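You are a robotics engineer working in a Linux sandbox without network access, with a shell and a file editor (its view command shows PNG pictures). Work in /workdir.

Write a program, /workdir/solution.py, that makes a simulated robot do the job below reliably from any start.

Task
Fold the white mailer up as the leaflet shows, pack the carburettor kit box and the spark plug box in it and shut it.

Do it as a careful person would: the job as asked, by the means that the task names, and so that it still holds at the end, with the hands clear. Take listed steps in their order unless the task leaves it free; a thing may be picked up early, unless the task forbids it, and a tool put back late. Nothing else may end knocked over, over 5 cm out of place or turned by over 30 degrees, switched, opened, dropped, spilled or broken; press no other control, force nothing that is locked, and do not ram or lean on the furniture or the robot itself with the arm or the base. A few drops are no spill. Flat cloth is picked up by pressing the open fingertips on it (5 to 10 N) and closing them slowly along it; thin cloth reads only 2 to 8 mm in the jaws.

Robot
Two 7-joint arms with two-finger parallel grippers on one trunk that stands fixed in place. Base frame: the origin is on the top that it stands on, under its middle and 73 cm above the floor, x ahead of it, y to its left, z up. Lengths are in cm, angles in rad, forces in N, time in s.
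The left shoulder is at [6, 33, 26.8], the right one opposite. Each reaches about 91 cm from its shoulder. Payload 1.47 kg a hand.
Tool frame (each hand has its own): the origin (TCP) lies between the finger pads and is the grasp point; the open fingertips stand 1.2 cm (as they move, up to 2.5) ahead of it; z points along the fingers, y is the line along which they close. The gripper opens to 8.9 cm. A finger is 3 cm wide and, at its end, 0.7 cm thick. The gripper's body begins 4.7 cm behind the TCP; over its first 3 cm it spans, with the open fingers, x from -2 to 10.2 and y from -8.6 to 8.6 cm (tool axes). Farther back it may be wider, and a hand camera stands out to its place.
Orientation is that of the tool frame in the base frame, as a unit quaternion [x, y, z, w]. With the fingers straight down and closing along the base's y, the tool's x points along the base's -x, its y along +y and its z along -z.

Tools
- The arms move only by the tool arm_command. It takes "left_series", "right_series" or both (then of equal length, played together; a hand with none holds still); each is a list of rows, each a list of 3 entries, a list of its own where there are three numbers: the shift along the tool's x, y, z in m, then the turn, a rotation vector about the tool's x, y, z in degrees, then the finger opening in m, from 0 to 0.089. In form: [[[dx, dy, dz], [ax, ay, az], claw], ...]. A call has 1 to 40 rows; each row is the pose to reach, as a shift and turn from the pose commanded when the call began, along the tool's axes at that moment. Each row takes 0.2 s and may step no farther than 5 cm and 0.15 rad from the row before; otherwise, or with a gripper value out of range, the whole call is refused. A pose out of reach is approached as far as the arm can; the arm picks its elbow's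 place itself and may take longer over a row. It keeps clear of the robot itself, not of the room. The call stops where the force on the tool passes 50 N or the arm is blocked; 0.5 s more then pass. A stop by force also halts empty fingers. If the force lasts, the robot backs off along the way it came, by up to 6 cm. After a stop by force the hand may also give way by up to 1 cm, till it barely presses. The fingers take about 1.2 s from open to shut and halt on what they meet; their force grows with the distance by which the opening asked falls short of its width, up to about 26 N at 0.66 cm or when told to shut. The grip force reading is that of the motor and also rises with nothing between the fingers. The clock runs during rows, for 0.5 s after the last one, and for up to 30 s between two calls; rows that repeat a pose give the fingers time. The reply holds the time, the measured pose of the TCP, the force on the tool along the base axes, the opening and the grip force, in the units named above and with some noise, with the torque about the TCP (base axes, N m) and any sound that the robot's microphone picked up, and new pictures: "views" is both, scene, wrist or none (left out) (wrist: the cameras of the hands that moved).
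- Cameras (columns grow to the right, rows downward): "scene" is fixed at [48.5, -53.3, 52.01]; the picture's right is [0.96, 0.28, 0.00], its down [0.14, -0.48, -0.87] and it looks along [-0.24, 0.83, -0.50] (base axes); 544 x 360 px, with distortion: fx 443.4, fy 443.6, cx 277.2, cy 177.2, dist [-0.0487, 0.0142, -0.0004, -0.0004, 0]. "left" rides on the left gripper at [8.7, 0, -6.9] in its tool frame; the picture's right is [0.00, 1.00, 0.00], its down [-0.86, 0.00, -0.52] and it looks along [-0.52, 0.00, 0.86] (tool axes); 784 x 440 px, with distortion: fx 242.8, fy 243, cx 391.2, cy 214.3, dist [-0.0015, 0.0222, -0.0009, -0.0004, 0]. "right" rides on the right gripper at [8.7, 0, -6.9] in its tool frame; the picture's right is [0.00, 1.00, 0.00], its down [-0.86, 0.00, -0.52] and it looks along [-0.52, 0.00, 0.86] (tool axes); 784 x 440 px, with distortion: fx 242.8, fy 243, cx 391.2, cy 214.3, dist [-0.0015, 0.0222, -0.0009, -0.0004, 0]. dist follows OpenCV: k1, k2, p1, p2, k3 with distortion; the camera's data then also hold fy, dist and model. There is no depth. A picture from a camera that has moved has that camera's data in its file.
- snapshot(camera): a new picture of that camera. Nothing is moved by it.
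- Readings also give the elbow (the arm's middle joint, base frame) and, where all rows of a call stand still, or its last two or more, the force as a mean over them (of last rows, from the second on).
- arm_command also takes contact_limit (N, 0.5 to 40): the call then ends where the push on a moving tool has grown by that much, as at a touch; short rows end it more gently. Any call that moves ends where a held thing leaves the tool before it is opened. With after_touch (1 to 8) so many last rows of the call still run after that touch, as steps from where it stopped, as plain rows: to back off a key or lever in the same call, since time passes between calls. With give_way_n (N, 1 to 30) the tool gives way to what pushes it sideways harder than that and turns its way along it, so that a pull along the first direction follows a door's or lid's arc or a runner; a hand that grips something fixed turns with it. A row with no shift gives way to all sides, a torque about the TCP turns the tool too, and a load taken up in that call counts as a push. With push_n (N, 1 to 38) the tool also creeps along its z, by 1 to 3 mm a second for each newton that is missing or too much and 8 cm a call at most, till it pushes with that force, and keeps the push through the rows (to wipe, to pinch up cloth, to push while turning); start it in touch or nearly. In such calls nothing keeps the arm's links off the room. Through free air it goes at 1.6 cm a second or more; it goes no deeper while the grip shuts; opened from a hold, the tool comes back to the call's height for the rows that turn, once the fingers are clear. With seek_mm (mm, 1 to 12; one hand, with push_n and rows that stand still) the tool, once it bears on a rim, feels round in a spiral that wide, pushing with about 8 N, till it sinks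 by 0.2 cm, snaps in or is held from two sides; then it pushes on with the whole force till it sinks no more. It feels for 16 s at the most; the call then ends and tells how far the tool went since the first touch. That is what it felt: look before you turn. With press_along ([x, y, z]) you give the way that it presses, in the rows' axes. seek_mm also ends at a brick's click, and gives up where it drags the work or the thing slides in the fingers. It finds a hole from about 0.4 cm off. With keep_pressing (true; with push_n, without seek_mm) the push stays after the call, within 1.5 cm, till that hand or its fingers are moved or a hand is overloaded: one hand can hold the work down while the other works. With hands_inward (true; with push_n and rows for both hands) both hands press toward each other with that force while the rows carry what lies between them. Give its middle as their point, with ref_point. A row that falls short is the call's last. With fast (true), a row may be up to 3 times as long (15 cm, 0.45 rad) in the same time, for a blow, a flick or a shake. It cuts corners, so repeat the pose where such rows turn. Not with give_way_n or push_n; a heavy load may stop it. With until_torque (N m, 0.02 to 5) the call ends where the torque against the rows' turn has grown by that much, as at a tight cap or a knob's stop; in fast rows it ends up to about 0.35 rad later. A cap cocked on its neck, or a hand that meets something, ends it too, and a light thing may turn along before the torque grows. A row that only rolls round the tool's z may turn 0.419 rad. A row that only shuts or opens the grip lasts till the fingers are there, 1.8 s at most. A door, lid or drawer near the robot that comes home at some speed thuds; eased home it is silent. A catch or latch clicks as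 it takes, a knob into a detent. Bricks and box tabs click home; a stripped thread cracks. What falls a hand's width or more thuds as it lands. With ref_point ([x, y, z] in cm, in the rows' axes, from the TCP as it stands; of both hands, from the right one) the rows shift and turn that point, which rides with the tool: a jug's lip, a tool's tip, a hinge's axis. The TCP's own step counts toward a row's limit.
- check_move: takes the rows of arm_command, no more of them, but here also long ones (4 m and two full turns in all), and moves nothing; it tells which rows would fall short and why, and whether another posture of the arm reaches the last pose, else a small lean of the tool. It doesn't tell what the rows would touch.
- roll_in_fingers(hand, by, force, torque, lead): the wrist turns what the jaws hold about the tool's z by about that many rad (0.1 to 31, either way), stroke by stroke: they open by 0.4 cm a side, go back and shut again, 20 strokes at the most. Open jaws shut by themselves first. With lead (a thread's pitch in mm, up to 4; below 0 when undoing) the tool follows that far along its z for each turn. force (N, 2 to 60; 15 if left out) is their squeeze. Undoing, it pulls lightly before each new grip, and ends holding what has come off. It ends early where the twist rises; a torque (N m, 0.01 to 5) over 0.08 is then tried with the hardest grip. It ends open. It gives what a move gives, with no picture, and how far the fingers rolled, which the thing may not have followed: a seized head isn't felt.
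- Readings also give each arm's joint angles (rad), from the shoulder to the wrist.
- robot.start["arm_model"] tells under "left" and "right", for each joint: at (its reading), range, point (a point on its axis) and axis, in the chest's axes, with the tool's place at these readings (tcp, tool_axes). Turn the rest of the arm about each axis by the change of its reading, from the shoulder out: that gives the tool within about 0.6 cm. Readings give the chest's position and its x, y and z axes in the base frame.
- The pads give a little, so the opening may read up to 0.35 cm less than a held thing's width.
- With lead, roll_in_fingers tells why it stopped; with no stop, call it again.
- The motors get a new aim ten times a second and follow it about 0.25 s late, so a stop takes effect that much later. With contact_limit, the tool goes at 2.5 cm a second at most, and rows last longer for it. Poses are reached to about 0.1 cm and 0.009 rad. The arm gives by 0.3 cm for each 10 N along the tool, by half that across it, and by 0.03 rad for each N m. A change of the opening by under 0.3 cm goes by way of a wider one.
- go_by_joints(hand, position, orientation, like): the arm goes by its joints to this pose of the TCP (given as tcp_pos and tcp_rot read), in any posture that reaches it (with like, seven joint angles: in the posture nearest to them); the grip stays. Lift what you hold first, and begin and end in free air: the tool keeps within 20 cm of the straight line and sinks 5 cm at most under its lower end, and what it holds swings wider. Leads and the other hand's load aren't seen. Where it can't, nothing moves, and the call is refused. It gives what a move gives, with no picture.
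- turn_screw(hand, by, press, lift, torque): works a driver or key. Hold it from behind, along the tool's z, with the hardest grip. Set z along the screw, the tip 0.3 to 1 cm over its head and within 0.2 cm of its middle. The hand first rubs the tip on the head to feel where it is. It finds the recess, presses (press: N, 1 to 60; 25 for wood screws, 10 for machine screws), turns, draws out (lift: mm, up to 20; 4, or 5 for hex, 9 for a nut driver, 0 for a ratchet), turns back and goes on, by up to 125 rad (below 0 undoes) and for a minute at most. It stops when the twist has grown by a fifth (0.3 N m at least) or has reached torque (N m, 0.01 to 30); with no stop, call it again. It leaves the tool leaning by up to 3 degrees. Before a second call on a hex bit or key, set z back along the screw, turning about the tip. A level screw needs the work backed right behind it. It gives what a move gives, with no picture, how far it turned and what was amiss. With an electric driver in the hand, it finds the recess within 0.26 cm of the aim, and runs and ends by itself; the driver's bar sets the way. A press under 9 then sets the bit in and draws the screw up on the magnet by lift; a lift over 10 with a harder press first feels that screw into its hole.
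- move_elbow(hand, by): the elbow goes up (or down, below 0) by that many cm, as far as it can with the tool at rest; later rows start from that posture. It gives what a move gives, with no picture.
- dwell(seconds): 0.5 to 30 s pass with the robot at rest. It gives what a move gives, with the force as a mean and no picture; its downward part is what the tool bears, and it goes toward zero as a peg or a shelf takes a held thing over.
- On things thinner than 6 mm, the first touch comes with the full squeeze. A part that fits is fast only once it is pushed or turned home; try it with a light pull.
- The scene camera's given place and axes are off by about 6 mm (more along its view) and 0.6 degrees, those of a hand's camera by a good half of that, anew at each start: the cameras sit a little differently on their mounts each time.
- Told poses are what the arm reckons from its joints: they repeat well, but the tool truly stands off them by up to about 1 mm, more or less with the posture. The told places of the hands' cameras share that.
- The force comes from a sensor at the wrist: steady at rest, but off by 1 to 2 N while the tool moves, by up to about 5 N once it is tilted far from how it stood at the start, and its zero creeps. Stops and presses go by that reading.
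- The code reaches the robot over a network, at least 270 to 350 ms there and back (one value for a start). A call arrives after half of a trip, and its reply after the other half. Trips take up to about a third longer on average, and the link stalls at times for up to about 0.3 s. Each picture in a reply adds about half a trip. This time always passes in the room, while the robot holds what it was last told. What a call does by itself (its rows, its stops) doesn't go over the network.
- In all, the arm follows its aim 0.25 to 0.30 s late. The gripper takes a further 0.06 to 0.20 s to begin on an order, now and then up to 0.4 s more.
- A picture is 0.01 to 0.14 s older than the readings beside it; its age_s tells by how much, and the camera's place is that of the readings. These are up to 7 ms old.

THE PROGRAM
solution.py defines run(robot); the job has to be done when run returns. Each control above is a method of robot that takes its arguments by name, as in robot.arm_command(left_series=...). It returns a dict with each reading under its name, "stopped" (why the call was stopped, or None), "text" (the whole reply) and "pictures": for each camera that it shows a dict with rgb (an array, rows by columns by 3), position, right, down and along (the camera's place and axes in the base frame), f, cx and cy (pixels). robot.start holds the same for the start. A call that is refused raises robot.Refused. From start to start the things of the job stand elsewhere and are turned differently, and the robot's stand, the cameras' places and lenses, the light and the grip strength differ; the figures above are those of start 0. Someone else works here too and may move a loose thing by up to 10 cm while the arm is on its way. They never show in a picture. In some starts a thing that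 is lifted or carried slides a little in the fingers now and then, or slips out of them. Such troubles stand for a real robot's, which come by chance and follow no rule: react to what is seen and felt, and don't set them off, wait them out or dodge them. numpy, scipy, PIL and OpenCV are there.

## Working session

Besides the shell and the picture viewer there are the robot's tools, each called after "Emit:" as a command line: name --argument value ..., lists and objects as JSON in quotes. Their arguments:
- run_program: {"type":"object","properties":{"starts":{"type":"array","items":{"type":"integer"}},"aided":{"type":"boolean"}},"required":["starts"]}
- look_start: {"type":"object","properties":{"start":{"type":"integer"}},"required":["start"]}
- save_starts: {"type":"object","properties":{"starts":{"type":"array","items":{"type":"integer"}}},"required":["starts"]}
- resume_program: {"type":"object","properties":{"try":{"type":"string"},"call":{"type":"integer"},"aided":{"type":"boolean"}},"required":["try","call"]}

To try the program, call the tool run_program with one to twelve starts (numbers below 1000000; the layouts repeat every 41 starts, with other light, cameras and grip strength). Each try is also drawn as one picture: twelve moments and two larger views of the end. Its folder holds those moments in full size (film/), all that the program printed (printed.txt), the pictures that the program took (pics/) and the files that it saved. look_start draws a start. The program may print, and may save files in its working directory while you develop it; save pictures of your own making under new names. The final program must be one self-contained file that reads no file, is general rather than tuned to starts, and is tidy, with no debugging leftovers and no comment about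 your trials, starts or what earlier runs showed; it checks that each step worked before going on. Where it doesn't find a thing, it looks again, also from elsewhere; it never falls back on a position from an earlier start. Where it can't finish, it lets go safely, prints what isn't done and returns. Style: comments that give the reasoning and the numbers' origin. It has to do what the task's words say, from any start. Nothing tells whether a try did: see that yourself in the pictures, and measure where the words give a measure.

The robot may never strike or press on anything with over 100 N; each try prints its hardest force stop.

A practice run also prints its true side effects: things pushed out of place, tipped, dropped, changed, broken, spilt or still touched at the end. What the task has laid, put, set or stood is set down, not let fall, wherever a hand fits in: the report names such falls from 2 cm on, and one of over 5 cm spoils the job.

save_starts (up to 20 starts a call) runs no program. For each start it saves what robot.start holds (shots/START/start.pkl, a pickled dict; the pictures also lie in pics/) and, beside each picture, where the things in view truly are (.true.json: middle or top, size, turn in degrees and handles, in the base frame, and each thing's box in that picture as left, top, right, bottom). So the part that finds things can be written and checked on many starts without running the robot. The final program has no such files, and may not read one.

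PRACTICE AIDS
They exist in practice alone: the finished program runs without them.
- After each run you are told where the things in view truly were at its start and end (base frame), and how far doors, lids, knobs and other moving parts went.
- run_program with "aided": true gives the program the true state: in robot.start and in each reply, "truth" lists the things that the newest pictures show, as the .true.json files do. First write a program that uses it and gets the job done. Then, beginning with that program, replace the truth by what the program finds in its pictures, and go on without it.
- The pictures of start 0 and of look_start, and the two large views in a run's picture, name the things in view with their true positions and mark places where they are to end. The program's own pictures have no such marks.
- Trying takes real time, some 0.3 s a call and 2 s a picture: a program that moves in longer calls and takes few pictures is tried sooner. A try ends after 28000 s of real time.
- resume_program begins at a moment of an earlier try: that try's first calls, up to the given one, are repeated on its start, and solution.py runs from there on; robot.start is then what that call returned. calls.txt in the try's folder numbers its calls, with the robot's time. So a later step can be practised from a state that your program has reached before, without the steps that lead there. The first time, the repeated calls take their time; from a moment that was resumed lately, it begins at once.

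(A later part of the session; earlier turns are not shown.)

Emit:
run_program --starts '[120,119,42,43,47,65,67,68,71,81,48,59]' --aided false

```text
start 120: the program ran to its end; ended at 982 s after 351 calls; force stops 0; side effects: none; picture: runs/078_start120/film.png
truly, at the start (base frame, cm): white mailer middle [15.4, 14.7, 0.2], turned -61.0 degrees; carburettor kit box middle [12.8, -7.5, 0.9], turned 166.0 degrees; white mailer inside top [15.7, 14.9, 0.3], turned -61.0 degrees; spark plug box middle [13.7, 61.0, 1.1], turned -87.0 degrees; leaflet middle [52.1, 15.8, 13.3], turned -99.0 degrees; white mailer right lid wing middle [34.8, 13.4, 0.2], turned to 0.0 degrees (shut 90.0, open 0.0); white mailer right back ear middle [27.9, 8.8, 0.2], turned to 0.0 degrees (shut 90.0, open 0.0); white mailer right inner wall middle [24.6, -2.3, 0.2], turned to -0.0 degrees (shut 90.0, open 0.0); white mailer right wall top middle [23.0, 0.7, 0.2], turned to -0.0 degrees (shut 90.0, open 0.0); white mailer right outer wall middle [21.3, 3.8, 0.2], turned to -0.0 degrees (shut 90.0, open 0.0); white mailer lid middle [29.8, 22.6, 0.2], turned to -0.0 degrees (shut 90.0, open 0.0); white mailer back wall middle [22.7, 18.7, 0.2], turned to -0.0 degrees (shut 90.0, open 0.0); white mailer tuck flap middle [36.6, 26.3, 0.2], turned to -0.0 degrees (shut 90.0, open 0.0); white mailer right front ear middle [13.6, 1.0, 0.2], turned to -0.0 degrees (shut 90.0, open 0.0); white mailer left lid wing middle [24.8, 31.8, 0.2], turned to 0.0 degrees (shut 90.0, open 0.0); white mailer front wall middle [8.1, 10.8, 0.2], turned to 0.0 degrees (shut 90.0, open 0.0)
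truly, at the end (base frame, cm): hand cleaner tin middle [66.0, -31.0, 5.0], turned -90.0 degrees; blue t-shirt middle [33.3, -35.2, 4.8], its own corners (two of the hem, then the upper outer ends) [[42.7, -34.4, 0.8], [32.3, -37.1, 0.6], [41.4, -22.3, 1.6], [40.2, -41.2, 0.5]], the middle of its top edge [22.3, -32.0, 0.9], 12% lying open; washing basket middle [32.5, -33.0, 4.3], turned -90.0 degrees; grinding paste tin middle [63.0, -42.0, 2.4], turned -90.0 degrees; grease tin middle [67.0, -19.0, 3.1], turned -90.0 degrees; white mailer right wall top middle [23.5, 9.4, 6.5], turned to 90.5 degrees (shut 90.0, open 0.0); white mailer right front ear middle [26.7, 9.4, 3.4], turned to 89.4 degrees (shut 90.0, open 0.0); leaflet middle [53.1, 15.6, 13.3], turned -96.0 degrees; white mailer right outer wall middle [23.5, 9.7, 3.3], turned to 89.6 degrees (shut 90.0, open 0.0); white mailer right inner wall middle [23.5, 9.0, 3.4], turned to 88.9 degrees (shut 90.0, open 0.0); white mailer right lid wing middle [23.3, 8.6, 3.9], turned to 89.0 degrees (shut 90.0, open 0.0); white mailer left front ear middle [26.8, -8.7, 3.4], turned to 89.4 degrees (shut 90.0, open 0.0); white mailer left wall top middle [23.6, -8.7, 6.4], turned to 93.1 degrees (shut 90.0, open 0.0); white mailer left outer wall middle [23.6, -9.0, 3.3], turned to 89.6 degrees (shut 90.0, open 0.0); white mailer left inner wall middle [23.6, -8.3, 3.4], turned to 86.2 degrees (shut 90.0, open 0.0); white mailer left lid wing middle [23.4, -7.9, 3.9], turned to 89.0 degrees (shut 90.0, open 0.0)
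truly, parts that move: white mailer right lid wing turns from 90 (shut) to 0 (open) degrees: 0 at the start, 0 to 92 on the way, 89 at the end; white mailer right back ear turns from 90 (shut) to 0 (open) degrees: 0 at the start, 0 to 169.3 on the way, 89.5 at the end; white mailer right inner wall turns from 90 (shut) to 0 (open) degrees: -0 at the start, -0 to 109.4 on the way, 88.9 at the end; white mailer right wall top turns from 90 (shut) to 0 (open) degrees: -0 at the start, -0.2 to 98.5 on the way, 90.5 at the end; white mailer right outer wall turns from 90 (shut) to 0 (open) degrees: -0 at the start, -0 to 90.6 on the way, 89.6 at the end; white mailer lid turns from 90 (shut) to 0 (open) degrees: -0 at the start, -0 to 91.5 on the way, 91.4 at the end; white mailer back wall turns from 90 (shut) to 0 (open) degrees: -0 at the start, -0 to 140 on the way, 91.2 at the end; white mailer tuck flap turns from 90 (shut) to 0 (open) degrees: -0 at the start, -0 to 110.2 on the way, 88 at the end
The mailer is folded, packed and shut.

start 119: the program ran to its end; ended at 633 s after 258 calls; force stops 0; side effects: none; picture: runs/078_start119/film.png
truly, at the start (base frame, cm): white mailer middle [22.7, 13.4, 0.2], turned 82.0 degrees; carburettor kit box middle [28.5, 46.0, 0.9], turned 134.0 degrees; white mailer inside top [22.3, 13.5, 0.3], turned 82.0 degrees; spark plug box middle [12.2, -19.3, 1.1], turned 24.0 degrees; white mailer front wall middle [30.9, 12.3, 0.2], turned to 0.0 degrees (shut 90.0, open 0.0); white mailer left front ear middle [29.2, 1.1, 0.2], turned to -0.0 degrees (shut 90.0, open 0.0); white mailer right front ear middle [32.4, 23.4, 0.2], turned to -0.0 degrees (shut 90.0, open 0.0); white mailer right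 inner wall middle [25.4, 32.6, 0.2], turned to -0.0 degrees (shut 90.0, open 0.0); white mailer left outer wall middle [21.0, 1.0, 0.2], turned to -0.0 degrees (shut 90.0, open 0.0); white mailer right wall top middle [24.9, 29.3, 0.2], turned to -0.0 degrees (shut 90.0, open 0.0); white mailer left wall top middle [20.5, -2.4, 0.2], turned to -0.0 degrees (shut 90.0, open 0.0); white mailer right outer wall middle [24.5, 25.8, 0.2], turned to -0.0 degrees (shut 90.0, open 0.0); white mailer left inner wall middle [20.0, -5.8, 0.2], turned to -0.0 degrees (shut 90.0, open 0.0); white mailer back wall middle [14.5, 14.6, 0.2], turned to -0.0 degrees (shut 90.0, open 0.0); white mailer right back ear middle [16.2, 25.7, 0.2], turned to 0.0 degrees (shut 90.0, open 0.0); white mailer left back ear middle [13.1, 3.4, 0.2], turned to 0.0 degrees (shut 90.0, open 0.0)
truly, at the end (base frame, cm): white mailer left wall top middle [27.2, -12.6, 6.4], turned to 93.3 degrees (shut 90.0, open 0.0); white mailer left outer wall middle [27.2, -12.9, 3.3], turned to 89.6 degrees (shut 90.0, open 0.0); white mailer left front ear middle [30.4, -12.5, 3.4], turned to 89.4 degrees (shut 90.0, open 0.0); white mailer left lid wing middle [27.0, -11.8, 3.9], turned to 89.0 degrees (shut 90.0, open 0.0); white mailer left inner wall middle [27.2, -12.2, 3.3], turned to 86.0 degrees (shut 90.0, open 0.0); white mailer right wall top middle [26.8, 5.5, 6.4], turned to 91.3 degrees (shut 90.0, open 0.0); white mailer right outer wall middle [26.8, 5.8, 3.3], turned to 89.6 degrees (shut 90.0, open 0.0); white mailer right front ear middle [30.0, 5.5, 3.4], turned to 89.4 degrees (shut 90.0, open 0.0); white mailer lid middle [27.0, -3.6, 6.2], turned to 91.4 degrees (shut 90.0, open 0.0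); white mailer right inner wall middle [26.8, 5.1, 3.4], turned to 88.1 degrees (shut 90.0, open 0.0); white mailer right lid wing middle [26.7, 4.7, 3.9], turned to 89.0 degrees (shut 90.0, open 0.0); white mailer front wall middle [32.5, -3.4, 3.3], turned to 84.5 degrees (shut 90.0, open 0.0); white mailer tuck flap middle [31.9, -3.5, 3.2], turned to 88.0 degrees (shut 90.0, open 0.0); white mailer back wall middle [21.9, -3.7, 3.3], turned to 91.2 degrees (shut 90.0, open 0.0)
truly, parts that move: white mailer front wall turns from 90 (shut) to 0 (open) degrees: 0 at the start, -24.6 to 112.1 on the way, 84.5 at the end; white mailer left front ear turns from 90 (shut) to 0 (open) degrees: -0 at the start, -0 to 168.7 on the way, 89.4 at the end; white mailer right front ear turns from 90 (shut) to 0 (open) degrees: -0 at the start, -0 to 165.1 on the way, 89.4 at the end; white mailer right inner wall turns from 90 (shut) to 0 (open) degrees: -0 at the start, -0 to 109.5 on the way, 88.1 at the end; white mailer left outer wall turns from 90 (shut) to 0 (open) degrees: -0 at the start, -2.8 to 90.6 on the way, 89.6 at the end; white mailer right wall top turns from 90 (shut) to 0 (open) degrees: -0 at the start, -0 to 98.6 on the way, 91.3 at the end; white mailer left wall top turns from 90 (shut) to 0 (open) degrees: -0 at the start, -0 to 96.2 on the way, 93.3 at the end; white mailer right outer wall turns from 90 (shut) to 0 (open) degrees: -0 at the start, -0 to 90.5 on the way, 89.6 at the end
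The mailer is folded, packed and shut.

start 42: the program ran to its end; ended at 637 s after 266 calls; force stops 0; side effects: none; picture: runs/078_start42/film.png
truly, at the start (base frame, cm): white mailer middle [26.4, 7.4, 0.2], turned 118.0 degrees; carburettor kit box middle [23.2, 38.8, 0.9], turned -95.0 degrees; white mailer inside top [26.0, 7.2, 0.3], turned 118.0 degrees; spark plug box middle [24.5, -28.0, 1.1], turned 97.0 degrees; white mailer left wall top middle [33.9, -6.8, 0.2], turned to -0.0 degrees (shut 90.0, open 0.0); white mailer left inner wall middle [35.5, -9.8, 0.2], turned to -0.0 degrees (shut 90.0, open 0.0); white mailer left front ear middle [38.9, 1.2, 0.2], turned to -0.0 degrees (shut 90.0, open 0.0); white mailer left outer wall middle [32.2, -3.7, 0.2], turned to -0.0 degrees (shut 90.0, open 0.0); white mailer left back ear middle [24.5, -6.4, 0.2], turned to 0.0 degrees (shut 90.0, open 0.0); white mailer right front ear middle [28.3, 21.1, 0.2], turned to -0.0 degrees (shut 90.0, open 0.0); white mailer front wall middle [33.7, 11.2, 0.2], turned to 0.0 degrees (shut 90.0, open 0.0); white mailer back wall middle [19.0, 3.5, 0.2], turned to -0.0 degrees (shut 90.0, open 0.0); white mailer left lid wing middle [16.8, -9.6, 0.2], turned to 0.0 degrees (shut 90.0, open 0.0); white mailer right wall top middle [18.9, 21.5, 0.2], turned to -0.0 degrees (shut 90.0, open 0.0); white mailer right inner wall middle [17.3, 24.5, 0.2], turned to -0.0 degrees (shut 90.0, open 0.0); white mailer right outer wall middle [20.5, 18.4, 0.2], turned to -0.0 degrees (shut 90.0, open 0.0)
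truly, at the end (base frame, cm): white mailer left wall top middle [27.3, -12.3, 6.4], turned to 93.7 degrees (shut 90.0, open 0.0); white mailer left outer wall middle [27.3, -12.7, 3.3], turned to 89.6 degrees (shut 90.0, open 0.0); white mailer left front ear middle [30.5, -12.2, 3.4], turned to 89.4 degrees (shut 90.0, open 0.0); white mailer left lid wing middle [27.1, -11.5, 3.9], turned to 89.0 degrees (shut 90.0, open 0.0); white mailer left inner wall middle [27.3, -11.9, 3.3], turned to 85.7 degrees (shut 90.0, open 0.0); white mailer right wall top middle [26.8, 5.7, 6.4], turned to 91.0 degrees (shut 90.0, open 0.0); white mailer right outer wall middle [26.8, 6.0, 3.3], turned to 89.6 degrees (shut 90.0, open 0.0); white mailer right front ear middle [30.0, 5.8, 3.4], turned to 89.4 degrees (shut 90.0, open 0.0); white mailer right inner wall middle [26.8, 5.3, 3.4], turned to 88.4 degrees (shut 90.0, open 0.0); white mailer right lid wing middle [26.7, 4.9, 3.9], turned to 89.0 degrees (shut 90.0, open 0.0); white mailer lid middle [27.0, -3.3, 6.2], turned to 91.4 degrees (shut 90.0, open 0.0); white mailer tuck flap middle [32.0, -3.2, 3.2], turned to 88.0 degrees (shut 90.0, open 0.0); white mailer front wall middle [32.5, -3.2, 3.3], turned to 84.5 degrees (shut 90.0, open 0.0); white mailer back wall middle [22.0, -3.4, 3.3], turned to 91.2 degrees (shut 90.0, open 0.0); washing basket middle [2.5, 58.0, 4.3], turned 90.0 degrees; blue t-shirt middle [1.7, 60.3, 4.8], its own corners (two of the hem, then the upper outer ends) [[-7.7, 59.4, 0.8], [2.7, 62.2, 0.6], [-6.4, 47.4, 1.6], [-5.2, 66.2, 0.5]], the middle of its top edge [12.7, 57.0, 0.9], 12% lying open
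truly, parts that move: white mailer left wall top turns from 90 (shut) to 0 (open) degrees: -0 at the start, -0 to 97.7 on the way, 93.7 at the end; white mailer left inner wall turns from 90 (shut) to 0 (open) degrees: -0 at the start, -0 to 109.3 on the way, 85.7 at the end; white mailer left front ear turns from 90 (shut) to 0 (open) degrees: -0 at the start, -0 to 166.6 on the way, 89.4 at the end; white mailer left outer wall turns from 90 (shut) to 0 (open) degrees: -0 at the start, -2.7 to 90.6 on the way, 89.6 at the end; white mailer left back ear turns from 90 (shut) to 0 (open) degrees: 0 at the start, -3.6 to 170.1 on the way, 89.5 at the end; white mailer right front ear turns from 90 (shut) to 0 (open) degrees: -0 at the start, -0 to 165.6 on the way, 89.4 at the end; white mailer front wall turns from 90 (shut) to 0 (open) degrees: 0 at the start, -24.6 to 112.2 on the way, 84.5 at the end; white mailer back wall turns from 90 (shut) to 0 (open) degrees: -0 at the start, -0 to 139.9 on the way, 91.2 at the end
The mailer is folded, packed and shut.

start 43: the program ran to its end; ended at 229 s after 51 calls; force stops 0; side effects: none; picture: runs/078_start43/film.png
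truly, at the start (base frame, cm): white mailer middle [26.8, 2.5, 0.2], turned 100.0 degrees; carburettor kit box middle [21.4, 33.0, 0.9], turned -119.0 degrees; white mailer inside top [26.4, 2.4, 0.3], turned 100.0 degrees; spark plug box middle [29.9, -39.1, 1.1], turned 143.0 degrees; white mailer left inner wall middle [30.3, -16.6, 0.2], turned to -0.0 degrees (shut 90.0, open 0.0); white mailer right front ear middle [32.8, 15.0, 0.2], turned to -0.0 degrees (shut 90.0, open 0.0); white mailer left front ear middle [36.9, -7.1, 0.2], turned to -0.0 degrees (shut 90.0, open 0.0); white mailer left wall top middle [29.7, -13.2, 0.2], turned to -0.0 degrees (shut 90.0, open 0.0); white mailer front wall middle [34.9, 4.0, 0.2], turned to 0.0 degrees (shut 90.0, open 0.0); white mailer right outer wall middle [24.5, 14.8, 0.2], turned to -0.0 degrees (shut 90.0, open 0.0); white mailer left outer wall middle [29.1, -9.8, 0.2], turned to -0.0 degrees (shut 90.0, open 0.0); white mailer right wall top middle [23.9, 18.2, 0.2], turned to -0.0 degrees (shut 90.0, open 0.0); white mailer right inner wall middle [23.3, 21.5, 0.2], turned to -0.0 degrees (shut 90.0, open 0.0); white mailer right back ear middle [16.8, 12.1, 0.2], turned to 0.0 degrees (shut 90.0, open 0.0); white mailer back wall middle [18.6, 1.0, 0.2], turned to -0.0 degrees (shut 90.0, open 0.0); white mailer left back ear middle [20.8, -10.1, 0.2], turned to 0.0 degrees (shut 90.0, open 0.0)
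truly, at the end (base frame, cm): white mailer middle [26.8, 2.5, 0.2], turned 100.0 degrees; carburettor kit box middle [11.8, 32.1, 0.9], turned -117.0 degrees; white mailer inside top [26.4, 2.4, 0.3], turned 100.0 degrees; spark plug box middle [29.9, -39.1, 1.1], turned 143.0 degrees; white mailer right inner wall middle [23.3, 21.5, 0.2], turned to -0.0 degrees (shut 90.0, open 0.0); white mailer right wall top middle [23.9, 18.2, 0.2], turned to -0.0 degrees (shut 90.0, open 0.0); white mailer left inner wall middle [30.3, -16.6, 0.2], turned to -0.0 degrees (shut 90.0, open 0.0); white mailer right front ear middle [32.8, 15.0, 0.2], turned to -0.0 degrees (shut 90.0, open 0.0); white mailer right outer wall middle [24.5, 14.8, 0.2], turned to -0.0 degrees (shut 90.0, open 0.0); white mailer left wall top middle [29.7, -13.2, 0.2], turned to -0.0 degrees (shut 90.0, open 0.0); white mailer left outer wall middle [29.1, -9.8, 0.2], turned to -0.0 degrees (shut 90.0, open 0.0); white mailer right back ear middle [16.8, 12.1, 0.2], turned to 0.0 degrees (shut 90.0, open 0.0); white mailer left back ear middle [20.8, -10.1, 0.2], turned to 0.0 degrees (shut 90.0, open 0.0); white mailer left front ear middle [36.9, -7.1, 0.2], turned to -0.0 degrees (shut 90.0, open 0.0); white mailer left lid wing middle [12.6, -10.8, 0.2], turned to 0.0 degrees (shut 90.0, open 0.0); white mailer front wall middle [34.9, 4.0, 0.2], turned to 0.0 degrees (shut 90.0, open 0.0)
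truly, parts that move: white mailer left inner wall turns from 90 (shut) to 0 (open) degrees: -0 at the start, -0 to -0 on the way, -0 at the end; white mailer right front ear turns from 90 (shut) to 0 (open) degrees: -0 at the start, -0 to -0 on the way, -0 at the end; white mailer left front ear turns from 90 (shut) to 0 (open) degrees: -0 at the start, -0 to -0 on the way, -0 at the end; white mailer left wall top turns from 90 (shut) to 0 (open) degrees: -0 at the start, -0 to -0 on the way, -0 at the end; white mailer front wall turns from 90 (shut) to 0 (open) degrees: 0 at the start, 0 to 0 on the way, 0 at the end; white mailer right outer wall turns from 90 (shut) to 0 (open) degrees: -0 at the start, -0 to -0 on the way, -0 at the end; white mailer left outer wall turns from 90 (shut) to 0 (open) degrees: -0 at the start, -0 to -0 on the way, -0 at the end; white mailer right wall top turns from 90 (shut) to 0 (open) degrees: -0 at the start, -0 to -0 on the way, -0 at the end
Trouble: the carburettor kit box is out of reach.
Trouble: the carburettor kit box is out of reach.
Trouble: the carburettor kit box is out of reach.
Trouble: the carburettor kit box is out of reach.
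Trouble: the carburettor kit box is out of reach.
Not done: raise the front and back walls; fold the ears and the first side wall; fold the second side wall; pack the two boxes; bend the tuck; shut the lid with its wings and tuck inside.

start 47: the program ran to its end; ended at 655 s after 282 calls; force stops 0; side effects: none; picture: runs/078_start47/film.png
truly, at the start (base frame, cm): white mailer middle [15.7, -2.4, 0.2], turned 89.0 degrees; carburettor kit box middle [17.2, 30.4, 0.9], turned -77.0 degrees; white mailer inside top [15.3, -2.4, 0.3], turned 89.0 degrees; spark plug box middle [22.5, -37.8, 1.1], turned 66.0 degrees; white mailer right front ear middle [24.0, 8.7, 0.2], turned to -0.0 degrees (shut 90.0, open 0.0); white mailer front wall middle [23.9, -2.6, 0.2], turned to 0.0 degrees (shut 90.0, open 0.0); white mailer right outer wall middle [15.9, 10.1, 0.2], turned to -0.0 degrees (shut 90.0, open 0.0); white mailer right wall top middle [16.0, 13.5, 0.2], turned to -0.0 degrees (shut 90.0, open 0.0); white mailer right inner wall middle [16.0, 16.9, 0.2], turned to -0.0 degrees (shut 90.0, open 0.0); white mailer left front ear middle [23.6, -13.8, 0.2], turned to -0.0 degrees (shut 90.0, open 0.0); white mailer right back ear middle [7.7, 9.0, 0.2], turned to 0.0 degrees (shut 90.0, open 0.0); white mailer left inner wall middle [15.3, -21.8, 0.2], turned to -0.0 degrees (shut 90.0, open 0.0); white mailer left wall top middle [15.4, -18.4, 0.2], turned to -0.0 degrees (shut 90.0, open 0.0)
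truly, at the end (base frame, cm): white mailer left wall top middle [27.1, -12.5, 6.4], turned to 93.5 degrees (shut 90.0, open 0.0); white mailer left outer wall middle [27.1, -12.8, 3.3], turned to 89.6 degrees (shut 90.0, open 0.0); white mailer left front ear middle [30.3, -12.5, 3.4], turned to 89.4 degrees (shut 90.0, open 0.0); white mailer left lid wing middle [26.9, -11.7, 3.9], turned to 89.0 degrees (shut 90.0, open 0.0); white mailer left inner wall middle [27.1, -12.1, 3.3], turned to 85.9 degrees (shut 90.0, open 0.0); white mailer right wall top middle [27.1, 5.6, 6.5], turned to 90.9 degrees (shut 90.0, open 0.0); white mailer right outer wall middle [27.1, 5.9, 3.3], turned to 89.6 degrees (shut 90.0, open 0.0); white mailer right front ear middle [30.2, 5.6, 3.4], turned to 89.4 degrees (shut 90.0, open 0.0); white mailer right inner wall middle [27.1, 5.2, 3.4], turned to 88.4 degrees (shut 90.0, open 0.0); white mailer lid middle [27.0, -3.5, 6.2], turned to 91.4 degrees (shut 90.0, open 0.0); white mailer right lid wing middle [26.9, 4.8, 3.9], turned to 89.0 degrees (shut 90.0, open 0.0); white mailer front wall middle [32.5, -3.5, 3.3], turned to 84.6 degrees (shut 90.0, open 0.0); white mailer tuck flap middle [32.0, -3.5, 3.2], turned to 88.0 degrees (shut 90.0, open 0.0); white mailer back wall middle [22.0, -3.5, 3.3], turned to 91.2 degrees (shut 90.0, open 0.0); washing basket middle [-2.5, 58.0, 4.3], turned 90.0 degrees
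truly, parts that move: white mailer right front ear turns from 90 (shut) to 0 (open) degrees: -0 at the start, -0 to 169.6 on the way, 89.4 at the end; white mailer front wall turns from 90 (shut) to 0 (open) degrees: 0 at the start, -23.2 to 112 on the way, 84.6 at the end; white mailer right outer wall turns from 90 (shut) to 0 (open) degrees: -0 at the start, -0 to 90.5 on the way, 89.6 at the end; white mailer right wall top turns from 90 (shut) to 0 (open) degrees: -0 at the start, -0 to 99 on the way, 90.9 at the end; white mailer right inner wall turns from 90 (shut) to 0 (open) degrees: -0 at the start, -0 to 109.6 on the way, 88.4 at the end; white mailer left front ear turns from 90 (shut) to 0 (open) degrees: -0 at the start, -0 to 168 on the way, 89.4 at the end; white mailer right back ear turns from 90 (shut) to 0 (open) degrees: 0 at the start, 0 to 168.3 on the way, 89.5 at the end; white mailer left inner wall turns from 90 (shut) to 0 (open) degrees: -0 at the start, -0 to 110.1 on the way, 85.9 at the end
The mailer is folded, packed and shut.

start 65: the program ran to its end; ended at 644 s after 258 calls; force stops 1, the hardest at 50 N; side effects: none; picture: runs/078_start65/film.png
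truly, at the start (base frame, cm): white mailer middle [23.2, 19.5, 0.2], turned 55.0 degrees; carburettor kit box middle [24.8, 44.7, 0.9], turned -118.0 degrees; white mailer inside top [22.9, 19.7, 0.3], turned 55.0 degrees; spark plug box middle [9.5, -20.4, 1.1], turned -119.0 degrees; blue t-shirt middle [1.7, 70.3, 4.8], its own corners (two of the hem, then the upper outer ends) [[-7.7, 69.4, 0.8], [2.8, 72.2, 0.6], [-6.3, 57.4, 1.6], [-5.2, 76.2, 0.5]], the middle of its top edge [12.7, 67.0, 0.9], 12% lying open; washing basket middle [2.5, 68.0, 4.3], turned 90.0 degrees; white mailer front wall middle [30.0, 14.8, 0.2], turned to 0.0 degrees (shut 90.0, open 0.0); white mailer left front ear middle [23.4, 5.6, 0.2], turned to -0.0 degrees (shut 90.0, open 0.0); white mailer right front ear middle [36.4, 24.0, 0.2], turned to -0.0 degrees (shut 90.0, open 0.0)
truly, at the end (base frame, cm): white mailer middle [25.0, 2.2, 5.3], turned 128.0 degrees; carburettor kit box middle [18.8, -0.4, 1.2], turned 38.0 degrees; white mailer inside top [24.9, 2.1, 4.9], turned 128.0 degrees; spark plug box middle [37.2, -15.2, 1.1], turned -158.0 degrees; white mailer left front ear middle [28.1, -6.8, 8.6], turned to 89.4 degrees (shut 90.0, open 0.0); white mailer left wall top middle [25.6, -8.8, 5.5], turned to 93.6 degrees (shut 90.0, open 0.0); white mailer left lid wing middle [22.4, -13.1, 0.2], turned to 1.4 degrees (shut 90.0, open 0.0); white mailer left outer wall middle [28.3, -7.2, 5.4], turned to 89.5 degrees (shut 90.0, open 0.0); white mailer left inner wall middle [27.8, -6.6, 5.4], turned to 85.7 degrees (shut 90.0, open 0.0); white mailer right front ear middle [17.1, 7.4, 8.6], turned to 89.4 degrees (shut 90.0, open 0.0); white mailer right outer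 wall middle [16.8, 7.7, 5.4], turned to 89.5 degrees (shut 90.0, open 0.0); white mailer right inner wall middle [17.2, 7.1, 5.4], turned to 87.0 degrees (shut 90.0, open 0.0); white mailer right back ear middle [17.0, 7.4, 2.4], turned to 89.4 degrees (shut 90.0, open 0.0); white mailer front wall middle [22.7, 0.4, 10.8], turned to 84.6 degrees (shut 90.0, open 0.0); white mailer right wall top middle [14.5, 5.5, 5.5], turned to 92.4 degrees (shut 90.0, open 0.0); white mailer tuck flap middle [9.8, -9.6, 0.2], turned to 1.2 degrees (shut 90.0, open 0.0)
truly, parts that move: white mailer front wall turns from 90 (shut) to 0 (open) degrees: 0 at the start, -24.9 to 111.8 on the way, 84.6 at the end; white mailer left front ear turns from 90 (shut) to 0 (open) degrees: -0 at the start, -0 to 169.8 on the way, 89.4 at the end; white mailer right front ear turns from 90 (shut) to 0 (open) degrees: -0 at the start, -0 to 166.9 on the way, 89.4 at the end; white mailer right wall top turns from 90 (shut) to 0 (open) degrees: -0 at the start, -0 to 98.9 on the way, 92.4 at the end; white mailer right inner wall turns from 90 (shut) to 0 (open) degrees: -0 at the start, -0 to 109.4 on the way, 87 at the end; white mailer right outer wall turns from 90 (shut) to 0 (open) degrees: -0 at the start, -0 to 90.5 on the way, 89.5 at the end; white mailer right back ear turns from 90 (shut) to 0 (open) degrees: 0 at the start, 0 to 168.9 on the way, 89.4 at the end; white mailer right lid wing turns from 90 (shut) to 0 (open) degrees: 0 at the start, 0 to 0.1 on the way, 0.1 at the end
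Trouble: stopped in row 4 (right hand): the force on the tool passed its limit at 50 N (the readings are from after the stop); the commanded pose is now the measured one.
Trouble: the mailer is not to be seen as it should be.
Trouble: the mailer is not to be seen as it should be.
Trouble: the mailer is not to be seen as it should be.
Trouble: the mailer is not to be seen as it should be.
Trouble: the mailer is not to be seen as it should be.
Not done: pack the two boxes; bend the tuck; shut the lid with its wings and tuck inside.

start 67: the program ran to its end; ended at 670 s after 276 calls; force stops 0; side effects: none; picture: runs/078_start67/film.png
truly, at the start (base frame, cm): white mailer middle [26.2, 21.4, 0.2], turned 64.0 degrees; carburettor kit box middle [15.9, 46.2, 0.9], turned 65.0 degrees; white mailer inside top [25.8, 21.6, 0.3], turned 64.0 degrees; spark plug box middle [17.4, -20.9, 1.1], turned -52.0 degrees; blue t-shirt middle [1.7, 70.3, 4.8], its own corners (two of the hem, then the upper outer ends) [[-7.7, 69.4, 0.8], [2.8, 72.2, 0.6], [-6.3, 57.4, 1.6], [-5.2, 76.2, 0.5]], the middle of its top edge [12.7, 67.0, 0.9], 12% lying open; washing basket middle [2.5, 68.0, 4.3], turned 90.0 degrees; white mailer left front ear middle [28.6, 7.7, 0.2], turned to -0.0 degrees (shut 90.0, open 0.0); white mailer front wall middle [33.6, 17.8, 0.2], turned to 0.0 degrees (shut 90.0, open 0.0); white mailer right front ear middle [38.5, 27.9, 0.2], turned to -0.0 degrees (shut 90.0, open 0.0); white mailer left outer wall middle [20.7, 10.1, 0.2], turned to -0.0 degrees (shut 90.0, open 0.0)
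truly, at the end (base frame, cm): white mailer left wall top middle [27.4, -12.5, 6.4], turned to 93.6 degrees (shut 90.0, open 0.0); white mailer left outer wall middle [27.4, -12.8, 3.3], turned to 89.6 degrees (shut 90.0, open 0.0); white mailer left front ear middle [30.6, -12.3, 3.4], turned to 89.4 degrees (shut 90.0, open 0.0); white mailer left lid wing middle [27.3, -11.7, 3.9], turned to 89.0 degrees (shut 90.0, open 0.0); white mailer left inner wall middle [27.4, -12.1, 3.3], turned to 85.8 degrees (shut 90.0, open 0.0); white mailer right wall top middle [26.7, 5.6, 6.5], turned to 90.5 degrees (shut 90.0, open 0.0); white mailer right outer wall middle [26.7, 5.9, 3.3], turned to 89.6 degrees (shut 90.0, open 0.0); white mailer right front ear middle [29.9, 5.7, 3.4], turned to 89.4 degrees (shut 90.0, open 0.0); white mailer lid middle [27.0, -3.4, 6.2], turned to 91.4 degrees (shut 90.0, open 0.0); white mailer right inner wall middle [26.7, 5.2, 3.4], turned to 89.0 degrees (shut 90.0, open 0.0); white mailer right lid wing middle [26.6, 4.8, 3.9], turned to 88.9 degrees (shut 90.0, open 0.0); white mailer tuck flap middle [32.0, -3.2, 3.2], turned to 88.0 degrees (shut 90.0, open 0.0); white mailer front wall middle [32.5, -3.2, 3.3], turned to 84.5 degrees (shut 90.0, open 0.0); white mailer back wall middle [22.0, -3.6, 3.3], turned to 91.2 degrees (shut 90.0, open 0.0)
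truly, parts that move: white mailer left front ear turns from 90 (shut) to 0 (open) degrees: -0 at the start, -0 to 170.6 on the way, 89.4 at the end; white mailer front wall turns from 90 (shut) to 0 (open) degrees: 0 at the start, -23.8 to 112.3 on the way, 84.5 at the end; white mailer right front ear turns from 90 (shut) to 0 (open) degrees: -0 at the start, -0 to 170.4 on the way, 89.4 at the end; white mailer left outer wall turns from 90 (shut) to 0 (open) degrees: -0 at the start, -2.8 to 90.5 on the way, 89.6 at the end; white mailer right wall top turns from 90 (shut) to 0 (open) degrees: -0 at the start, -0 to 97.8 on the way, 90.5 at the end; white mailer right outer wall turns from 90 (shut) to 0 (open) degrees: -0 at the start, -0 to 90.6 on the way, 89.6 at the end; white mailer right inner wall turns from 90 (shut) to 0 (open) degrees: -0 at the start, -0 to 109.7 on the way, 89 at the end; white mailer right back ear turns from 90 (shut) to 0 (open) degrees: 0 at the start, 0 to 171.9 on the way, 89.5 at the end
The mailer is folded, packed and shut.

start 68: the program ran to its end; ended at 629 s after 266 calls; force stops 0; side effects: none; picture: runs/078_start68/film.png
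truly, at the start (base frame, cm): white mailer middle [25.7, 6.8, 0.2], turned 129.0 degrees; carburettor kit box middle [19.9, 34.6, 0.9], turned -5.0 degrees; white mailer inside top [25.4, 6.5, 0.3], turned 129.0 degrees; spark plug box middle [16.3, -26.8, 1.1], turned -57.0 degrees; white mailer left inner wall middle [37.9, -8.3, 0.2], turned to -0.0 degrees (shut 90.0, open 0.0); white mailer left front ear middle [39.2, 3.2, 0.2], turned to -0.0 degrees (shut 90.0, open 0.0); white mailer left wall top middle [35.8, -5.6, 0.2], turned to -0.0 degrees (shut 90.0, open 0.0); white mailer left outer wall middle [33.6, -2.9, 0.2], turned to -0.0 degrees (shut 90.0, open 0.0); white mailer left back ear middle [26.5, -7.1, 0.2], turned to 0.0 degrees (shut 90.0, open 0.0); white mailer front wall middle [32.2, 12.0, 0.2], turned to 0.0 degrees (shut 90.0, open 0.0); white mailer right front ear middle [25.0, 20.7, 0.2], turned to -0.0 degrees (shut 90.0, open 0.0); white mailer back wall middle [19.3, 1.6, 0.2], turned to -0.0 degrees (shut 90.0, open 0.0); white mailer left lid wing middle [19.6, -11.7, 0.2], turned to 0.0 degrees (shut 90.0, open 0.0); white mailer right outer wall middle [17.9, 16.5, 0.2], turned to -0.0 degrees (shut 90.0, open 0.0); white mailer right wall top middle [15.7, 19.2, 0.2], turned to -0.0 degrees (shut 90.0, open 0.0); white mailer right inner wall middle [13.5, 21.8, 0.2], turned to -0.0 degrees (shut 90.0, open 0.0)
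truly, at the end (base frame, cm): white mailer left wall top middle [27.2, -12.3, 6.4], turned to 93.2 degrees (shut 90.0, open 0.0); white mailer left outer wall middle [27.2, -12.7, 3.3], turned to 89.6 degrees (shut 90.0, open 0.0); white mailer left front ear middle [30.4, -12.3, 3.4], turned to 89.4 degrees (shut 90.0, open 0.0); white mailer left lid wing middle [27.1, -11.6, 3.9], turned to 89.0 degrees (shut 90.0, open 0.0); white mailer left inner wall middle [27.2, -12.0, 3.4], turned to 86.2 degrees (shut 90.0, open 0.0); white mailer right wall top middle [27.2, 5.7, 6.4], turned to 91.2 degrees (shut 90.0, open 0.0); white mailer right outer wall middle [27.2, 6.0, 3.3], turned to 89.6 degrees (shut 90.0, open 0.0); white mailer right front ear middle [30.4, 5.7, 3.4], turned to 89.4 degrees (shut 90.0, open 0.0); white mailer right inner wall middle [27.2, 5.3, 3.4], turned to 88.2 degrees (shut 90.0, open 0.0); white mailer right lid wing middle [27.1, 4.9, 3.9], turned to 89.0 degrees (shut 90.0, open 0.0); white mailer lid middle [27.2, -3.3, 6.2], turned to 91.4 degrees (shut 90.0, open 0.0); white mailer front wall middle [32.7, -3.3, 3.3], turned to 84.4 degrees (shut 90.0, open 0.0); white mailer tuck flap middle [32.1, -3.3, 3.2], turned to 88.0 degrees (shut 90.0, open 0.0); white mailer back wall middle [22.2, -3.3, 3.3], turned to 91.2 degrees (shut 90.0, open 0.0); washing basket middle [2.5, 58.0, 4.3], turned 90.0 degrees; blue t-shirt middle [1.7, 60.3, 4.8], its own corners (two of the hem, then the upper outer ends) [[-7.7, 59.4, 0.8], [2.8, 62.2, 0.6], [-6.3, 47.4, 1.6], [-5.2, 66.2, 0.5]], the middle of its top edge [12.7, 57.0, 0.9], 12% lying open
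truly, parts that move: white mailer left inner wall turns from 90 (shut) to 0 (open) degrees: -0 at the start, -0 to 108.9 on the way, 86.2 at the end; white mailer left front ear turns from 90 (shut) to 0 (open) degrees: -0 at the start, -0 to 168.1 on the way, 89.4 at the end; white mailer left wall top turns from 90 (shut) to 0 (open) degrees: -0 at the start, -0 to 98.9 on the way, 93.2 at the end; white mailer left outer wall turns from 90 (shut) to 0 (open) degrees: -0 at the start, -2.8 to 90.4 on the way, 89.6 at the end; white mailer left back ear turns from 90 (shut) to 0 (open) degrees: 0 at the start, -2.9 to 167.1 on the way, 89.5 at the end; white mailer front wall turns from 90 (shut) to 0 (open) degrees: 0 at the start, -23.5 to 111.9 on the way, 84.4 at the end; white mailer right front ear turns from 90 (shut) to 0 (open) degrees: -0 at the start, -0 to 168 on the way, 89.4 at the end; white mailer back wall turns from 90 (shut) to 0 (open) degrees: -0 at the start, -0 to 139.6 on the way, 91.2 at the end
The mailer is folded, packed and shut.

start 71: the program ran to its end; ended at 689 s after 288 calls; force stops 0; side effects: none; picture: runs/078_start71/film.png
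truly, at the start (base frame, cm): white mailer middle [20.0, 26.6, 0.2], turned 103.0 degrees; carburettor kit box middle [3.9, 53.9, 0.9], turned -136.0 degrees; white mailer inside top [19.6, 26.5, 0.3], turned 103.0 degrees; spark plug box middle [17.7, -14.6, 1.1], turned -13.0 degrees; blue t-shirt middle [-8.3, 80.3, 4.8], its own corners (two of the hem, then the upper outer ends) [[-17.7, 79.4, 0.8], [-7.2, 82.2, 0.6], [-16.3, 67.4, 1.6], [-15.2, 86.2, 0.5]], the middle of its top edge [2.7, 77.0, 0.9], 12% lying open; white mailer left inner wall middle [24.4, 7.7, 0.2], turned to -0.0 degrees (shut 90.0, open 0.0); white mailer left front ear middle [30.5, 17.5, 0.2], turned to -0.0 degrees (shut 90.0, open 0.0); white mailer left wall top middle [23.6, 11.0, 0.2], turned to -0.0 degrees (shut 90.0, open 0.0); washing basket middle [-7.5, 78.0, 4.3], turned 90.0 degrees; white mailer left outer wall middle [22.8, 14.4, 0.2], turned to -0.0 degrees (shut 90.0, open 0.0); white mailer front wall middle [28.1, 28.5, 0.2], turned to 0.0 degrees (shut 90.0, open 0.0); white mailer left back ear middle [14.6, 13.8, 0.2], turned to 0.0 degrees (shut 90.0, open 0.0); white mailer right inner wall middle [15.7, 45.5, 0.2], turned to -0.0 degrees (shut 90.0, open 0.0); white mailer back wall middle [11.9, 24.7, 0.2], turned to -0.0 degrees (shut 90.0, open 0.0); white mailer left lid wing middle [6.4, 12.7, 0.2], turned to 0.0 degrees (shut 90.0, open 0.0)
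truly, at the end (base frame, cm): white mailer left wall top middle [27.2, -12.3, 6.4], turned to 92.9 degrees (shut 90.0, open 0.0); white mailer left outer wall middle [27.2, -12.7, 3.3], turned to 89.6 degrees (shut 90.0, open 0.0); white mailer left front ear middle [30.4, -12.3, 3.4], turned to 89.4 degrees (shut 90.0, open 0.0); white mailer left lid wing middle [27.0, -11.6, 3.9], turned to 88.1 degrees (shut 90.0, open 0.0); white mailer left inner wall middle [27.2, -12.0, 3.4], turned to 87.3 degrees (shut 90.0, open 0.0); white mailer right wall top middle [26.7, 5.7, 6.5], turned to 90.6 degrees (shut 90.0, open 0.0); white mailer right outer wall middle [26.7, 6.0, 3.3], turned to 89.6 degrees (shut 90.0, open 0.0); white mailer right front ear middle [29.9, 5.8, 3.4], turned to 89.4 degrees (shut 90.0, open 0.0); white mailer right inner wall middle [26.8, 5.3, 3.4], turned to 88.9 degrees (shut 90.0, open 0.0); white mailer right lid wing middle [26.6, 4.9, 3.9], turned to 88.9 degrees (shut 90.0, open 0.0); white mailer lid middle [26.9, -3.3, 6.2], turned to 91.4 degrees (shut 90.0, open 0.0); white mailer tuck flap middle [31.9, -3.2, 3.2], turned to 88.0 degrees (shut 90.0, open 0.0); white mailer front wall middle [32.4, -3.2, 3.3], turned to 84.5 degrees (shut 90.0, open 0.0); white mailer back wall middle [21.9, -3.4, 3.3], turned to 91.2 degrees (shut 90.0, open 0.0)
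truly, parts that move: white mailer left inner wall turns from 90 (shut) to 0 (open) degrees: -0 at the start, -0 to 109.4 on the way, 87.3 at the end; white mailer left front ear turns from 90 (shut) to 0 (open) degrees: -0 at the start, -0 to 168.7 on the way, 89.4 at the end; white mailer left wall top turns from 90 (shut) to 0 (open) degrees: -0 at the start, -0 to 98.4 on the way, 92.9 at the end; white mailer left outer wall turns from 90 (shut) to 0 (open) degrees: -0 at the start, -1.7 to 90.5 on the way, 89.6 at the end; white mailer front wall turns from 90 (shut) to 0 (open) degrees: 0 at the start, -24.4 to 112 on the way, 84.5 at the end; white mailer left back ear turns from 90 (shut) to 0 (open) degrees: 0 at the start, -9.1 to 169.4 on the way, 89.5 at the end; white mailer right inner wall turns from 90 (shut) to 0 (open) degrees: -0 at the start, -0 to 109 on the way, 88.9 at the end; white mailer back wall turns from 90 (shut) to 0 (open) degrees: -0 at the start, -0 to 140.5 on the way, 91.2 at the end
The mailer is folded, packed and shut.

start 81: the program ran to its end; ended at 695 s after 289 calls; force stops 0; side effects: none; picture: runs/078_start81/film.png
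truly, at the start (base frame, cm): white mailer middle [20.3, 5.5, 0.2], turned 62.0 degrees; carburettor kit box middle [18.9, 32.7, 0.9], turned 99.0 degrees; white mailer inside top [20.0, 5.7, 0.3], turned 62.0 degrees; spark plug box middle [18.1, -20.9, 1.1], turned -115.0 degrees; white mailer right inner wall middle [29.4, 22.6, 0.2], turned to -0.0 degrees (shut 90.0, open 0.0); white mailer front wall middle [27.6, 1.6, 0.2], turned to 0.0 degrees (shut 90.0, open 0.0); white mailer right wall top middle [27.8, 19.6, 0.2], turned to -0.0 degrees (shut 90.0, open 0.0); white mailer right front ear middle [32.8, 11.6, 0.2], turned to -0.0 degrees (shut 90.0, open 0.0); white mailer right outer wall middle [26.2, 16.6, 0.2], turned to -0.0 degrees (shut 90.0, open 0.0); white mailer left front ear middle [22.3, -8.3, 0.2], turned to -0.0 degrees (shut 90.0, open 0.0); white mailer right back ear middle [18.4, 19.3, 0.2], turned to 0.0 degrees (shut 90.0, open 0.0); white mailer right lid wing middle [10.7, 22.5, 0.2], turned to 0.0 degrees (shut 90.0, open 0.0); white mailer left outer wall middle [14.5, -5.5, 0.2], turned to -0.0 degrees (shut 90.0, open 0.0); white mailer left wall top middle [12.9, -8.6, 0.2], turned to -0.0 degrees (shut 90.0, open 0.0); white mailer back wall middle [13.0, 9.4, 0.2], turned to -0.0 degrees (shut 90.0, open 0.0); white mailer left inner wall middle [11.3, -11.6, 0.2], turned to -0.0 degrees (shut 90.0, open 0.0)
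truly, at the end (base frame, cm): white mailer left wall top middle [27.1, -12.5, 6.4], turned to 93.4 degrees (shut 90.0, open 0.0); white mailer left outer wall middle [27.1, -12.8, 3.3], turned to 89.6 degrees (shut 90.0, open 0.0); white mailer left front ear middle [30.3, -12.5, 3.4], turned to 89.4 degrees (shut 90.0, open 0.0); white mailer left lid wing middle [26.9, -11.7, 3.9], turned to 89.0 degrees (shut 90.0, open 0.0); white mailer left inner wall middle [27.1, -12.1, 3.3], turned to 86.0 degrees (shut 90.0, open 0.0); white mailer right wall top middle [27.1, 5.6, 6.5], turned to 90.6 degrees (shut 90.0, open 0.0); white mailer right outer wall middle [27.1, 5.9, 3.3], turned to 89.6 degrees (shut 90.0, open 0.0); white mailer right front ear middle [30.3, 5.6, 3.4], turned to 89.4 degrees (shut 90.0, open 0.0); white mailer right inner wall middle [27.1, 5.2, 3.4], turned to 88.8 degrees (shut 90.0, open 0.0); white mailer lid middle [27.1, -3.4, 6.2], turned to 91.4 degrees (shut 90.0, open 0.0); white mailer right lid wing middle [26.9, 4.8, 3.9], turned to 89.0 degrees (shut 90.0, open 0.0); white mailer front wall middle [32.5, -3.4, 3.3], turned to 84.4 degrees (shut 90.0, open 0.0); white mailer tuck flap middle [32.0, -3.4, 3.2], turned to 88.0 degrees (shut 90.0, open 0.0); white mailer back wall middle [22.0, -3.4, 3.3], turned to 91.2 degrees (shut 90.0, open 0.0)
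truly, parts that move: white mailer right inner wall turns from 90 (shut) to 0 (open) degrees: -0 at the start, -0 to 109.3 on the way, 88.8 at the end; white mailer front wall turns from 90 (shut) to 0 (open) degrees: 0 at the start, -24.3 to 111.9 on the way, 84.4 at the end; white mailer right wall top turns from 90 (shut) to 0 (open) degrees: -0 at the start, -0 to 98.7 on the way, 90.6 at the end; white mailer right front ear turns from 90 (shut) to 0 (open) degrees: -0 at the start, -0 to 167.9 on the way, 89.4 at the end; white mailer right outer wall turns from 90 (shut) to 0 (open) degrees: -0 at the start, -0 to 90.6 on the way, 89.6 at the end; white mailer left front ear turns from 90 (shut) to 0 (open) degrees: -0 at the start, -0 to 168.7 on the way, 89.4 at the end; white mailer right back ear turns from 90 (shut) to 0 (open) degrees: 0 at the start, -0.1 to 171.4 on the way, 89.5 at the end; white mailer right lid wing turns from 90 (shut) to 0 (open) degrees: 0 at the start, -0.1 to 91.9 on the way, 89 at the end
The mailer is folded, packed and shut.

start 48: the program ran to its end; ended at 653 s after 276 calls; force stops 0; side effects: none; picture: runs/078_start48/film.png
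truly, at the start (base frame, cm): white mailer middle [21.2, 17.7, 0.2], turned 113.0 degrees; carburettor kit box middle [6.0, 47.3, 0.9], turned 47.0 degrees; white mailer inside top [20.9, 17.5, 0.3], turned 113.0 degrees; spark plug box middle [27.4, -18.7, 1.1], turned 45.0 degrees; blue t-shirt middle [1.7, 80.3, 4.8], its own corners (two of the hem, then the upper outer ends) [[-7.7, 79.4, 0.8], [2.8, 82.2, 0.6], [-6.3, 67.4, 1.6], [-5.2, 86.2, 0.5]], the middle of its top edge [12.7, 77.0, 0.9], 12% lying open; washing basket middle [2.5, 78.0, 4.3], turned 90.0 degrees; white mailer left front ear middle [33.1, 10.5, 0.2], turned to -0.0 degrees (shut 90.0, open 0.0); white mailer left inner wall middle [28.8, -0.2, 0.2], turned to -0.0 degrees (shut 90.0, open 0.0); white mailer left wall top middle [27.5, 2.9, 0.2], turned to -0.0 degrees (shut 90.0, open 0.0); white mailer left outer wall middle [26.1, 6.2, 0.2], turned to -0.0 degrees (shut 90.0, open 0.0); white mailer front wall middle [28.9, 20.9, 0.2], turned to 0.0 degrees (shut 90.0, open 0.0); white mailer left back ear middle [18.1, 4.1, 0.2], turned to 0.0 degrees (shut 90.0, open 0.0)
truly, at the end (base frame, cm): white mailer left wall top middle [27.4, -12.5, 6.4], turned to 93.2 degrees (shut 90.0, open 0.0); white mailer left outer wall middle [27.4, -12.8, 3.3], turned to 89.6 degrees (shut 90.0, open 0.0); white mailer left front ear middle [30.6, -12.4, 3.4], turned to 89.4 degrees (shut 90.0, open 0.0); white mailer left lid wing middle [27.2, -11.7, 3.9], turned to 88.9 degrees (shut 90.0, open 0.0); white mailer left inner wall middle [27.4, -12.1, 3.4], turned to 86.2 degrees (shut 90.0, open 0.0); white mailer right wall top middle [26.7, 5.5, 6.5], turned to 90.7 degrees (shut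 90.0, open 0.0); white mailer right outer wall middle [26.7, 5.9, 3.3], turned to 89.6 degrees (shut 90.0, open 0.0); white mailer right front ear middle [29.9, 5.6, 3.4], turned to 89.4 degrees (shut 90.0, open 0.0); white mailer lid middle [27.0, -3.5, 6.2], turned to 91.4 degrees (shut 90.0, open 0.0); white mailer right inner wall middle [26.8, 5.2, 3.4], turned to 88.7 degrees (shut 90.0, open 0.0); white mailer right lid wing middle [26.6, 4.8, 3.9], turned to 89.0 degrees (shut 90.0, open 0.0); white mailer tuck flap middle [32.0, -3.3, 3.2], turned to 88.0 degrees (shut 90.0, open 0.0); white mailer front wall middle [32.5, -3.3, 3.3], turned to 84.4 degrees (shut 90.0, open 0.0); white mailer back wall middle [22.0, -3.7, 3.3], turned to 91.2 degrees (shut 90.0, open 0.0); blue tray middle [5.5, -59.0, 1.8], turned 90.0 degrees
truly, parts that move: white mailer left front ear turns from 90 (shut) to 0 (open) degrees: -0 at the start, -0 to 167.7 on the way, 89.4 at the end; white mailer left inner wall turns from 90 (shut) to 0 (open) degrees: -0 at the start, -0 to 109.2 on the way, 86.2 at the end; white mailer left wall top turns from 90 (shut) to 0 (open) degrees: -0 at the start, -0 to 98.3 on the way, 93.2 at the end; white mailer left outer wall turns from 90 (shut) to 0 (open) degrees: -0 at the start, -2.6 to 90.5 on the way, 89.6 at the end; white mailer front wall turns from 90 (shut) to 0 (open) degrees: 0 at the start, -24 to 112 on the way, 84.4 at the end; white mailer left back ear turns from 90 (shut) to 0 (open) degrees: 0 at the start, -3.7 to 168.8 on the way, 89.5 at the end; white mailer right front ear turns from 90 (shut) to 0 (open) degrees: -0 at the start, -0 to 165.9 on the way, 89.4 at the end; white mailer right outer wall turns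 from 90 (shut) to 0 (open) degrees: -0 at the start, -0 to 90.5 on the way, 89.6 at the end
The mailer is folded, packed and shut.

start 59: the program ran to its end; ended at 670 s after 284 calls; force stops 0; side effects: none; picture: runs/078_start59/film.png
truly, at the start (base frame, cm): white mailer middle [25.1, 11.5, 0.2], turned 105.0 degrees; carburettor kit box middle [23.4, 39.9, 0.9], turned 114.0 degrees; white mailer inside top [24.7, 11.4, 0.3], turned 105.0 degrees; spark plug box middle [17.3, -17.4, 1.1], turned -79.0 degrees; blue t-shirt middle [-3.3, 65.3, 4.8], its own corners (two of the hem, then the upper outer ends) [[-12.7, 64.4, 0.8], [-2.2, 67.2, 0.6], [-11.3, 52.4, 1.6], [-10.2, 71.2, 0.5]], the middle of its top edge [7.7, 62.0, 0.9], 12% lying open; washing basket middle [-2.5, 63.0, 4.3], turned 90.0 degrees; white mailer left front ear middle [35.8, 2.7, 0.2], turned to -0.0 degrees (shut 90.0, open 0.0); white mailer front wall middle [33.1, 13.6, 0.2], turned to 0.0 degrees (shut 90.0, open 0.0); white mailer left wall top middle [29.2, -4.0, 0.2], turned to -0.0 degrees (shut 90.0, open 0.0); white mailer left outer wall middle [28.3, -0.6, 0.2], turned to -0.0 degrees (shut 90.0, open 0.0); white mailer left inner wall middle [30.1, -7.2, 0.2], turned to -0.0 degrees (shut 90.0, open 0.0); white mailer left back ear middle [20.1, -1.5, 0.2], turned to 0.0 degrees (shut 90.0, open 0.0); white mailer right front ear middle [30.0, 24.5, 0.2], turned to -0.0 degrees (shut 90.0, open 0.0); white mailer back wall middle [17.0, 9.3, 0.2], turned to -0.0 degrees (shut 90.0, open 0.0); white mailer right outer wall middle [21.8, 23.6, 0.2], turned to -0.0 degrees (shut 90.0, open 0.0)
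truly, at the end (base frame, cm): white mailer left wall top middle [27.1, -12.7, 6.4], turned to 93.7 degrees (shut 90.0, open 0.0); white mailer left outer wall middle [27.1, -13.0, 3.3], turned to 89.6 degrees (shut 90.0, open 0.0); white mailer left front ear middle [30.3, -12.7, 3.4], turned to 89.4 degrees (shut 90.0, open 0.0); white mailer left lid wing middle [26.9, -11.9, 3.9], turned to 89.0 degrees (shut 90.0, open 0.0); white mailer left inner wall middle [27.1, -12.3, 3.3], turned to 85.6 degrees (shut 90.0, open 0.0); white mailer right wall top middle [27.1, 5.3, 6.4], turned to 91.1 degrees (shut 90.0, open 0.0); white mailer right outer wall middle [27.1, 5.7, 3.3], turned to 89.6 degrees (shut 90.0, open 0.0); white mailer right front ear middle [30.2, 5.3, 3.4], turned to 89.4 degrees (shut 90.0, open 0.0); white mailer lid middle [27.0, -3.7, 6.2], turned to 91.4 degrees (shut 90.0, open 0.0); white mailer right inner wall middle [27.1, 5.0, 3.4], turned to 88.3 degrees (shut 90.0, open 0.0); white mailer right lid wing middle [26.9, 4.6, 3.9], turned to 89.0 degrees (shut 90.0, open 0.0); white mailer front wall middle [32.5, -3.7, 3.3], turned to 84.6 degrees (shut 90.0, open 0.0); white mailer tuck flap middle [32.0, -3.7, 3.2], turned to 88.0 degrees (shut 90.0, open 0.0); white mailer back wall middle [22.0, -3.7, 3.3], turned to 91.2 degrees (shut 90.0, open 0.0)
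truly, parts that move: white mailer left front ear turns from 90 (shut) to 0 (open) degrees: -0 at the start, -0 to 167.9 on the way, 89.4 at the end; white mailer front wall turns from 90 (shut) to 0 (open) degrees: 0 at the start, -23.6 to 112 on the way, 84.6 at the end; white mailer left wall top turns from 90 (shut) to 0 (open) degrees: -0 at the start, -0 to 97.9 on the way, 93.7 at the end; white mailer left outer wall turns from 90 (shut) to 0 (open) degrees: -0 at the start, -2.6 to 90.6 on the way, 89.6 at the end; white mailer left inner wall turns from 90 (shut) to 0 (open) degrees: -0 at the start, -0 to 109.4 on the way, 85.6 at the end; white mailer left back ear turns from 90 (shut) to 0 (open) degrees: 0 at the start, -3.1 to 169.1 on the way, 89.5 at the end; white mailer right front ear turns from 90 (shut) to 0 (open) degrees: -0 at the start, -0 to 166.8 on the way, 89.4 at the end; white mailer back wall turns from 90 (shut) to 0 (open) degrees: -0 at the start, -0 to 139.6 on the way, 91.2 at the end
The mailer is folded, packed and shut.
```

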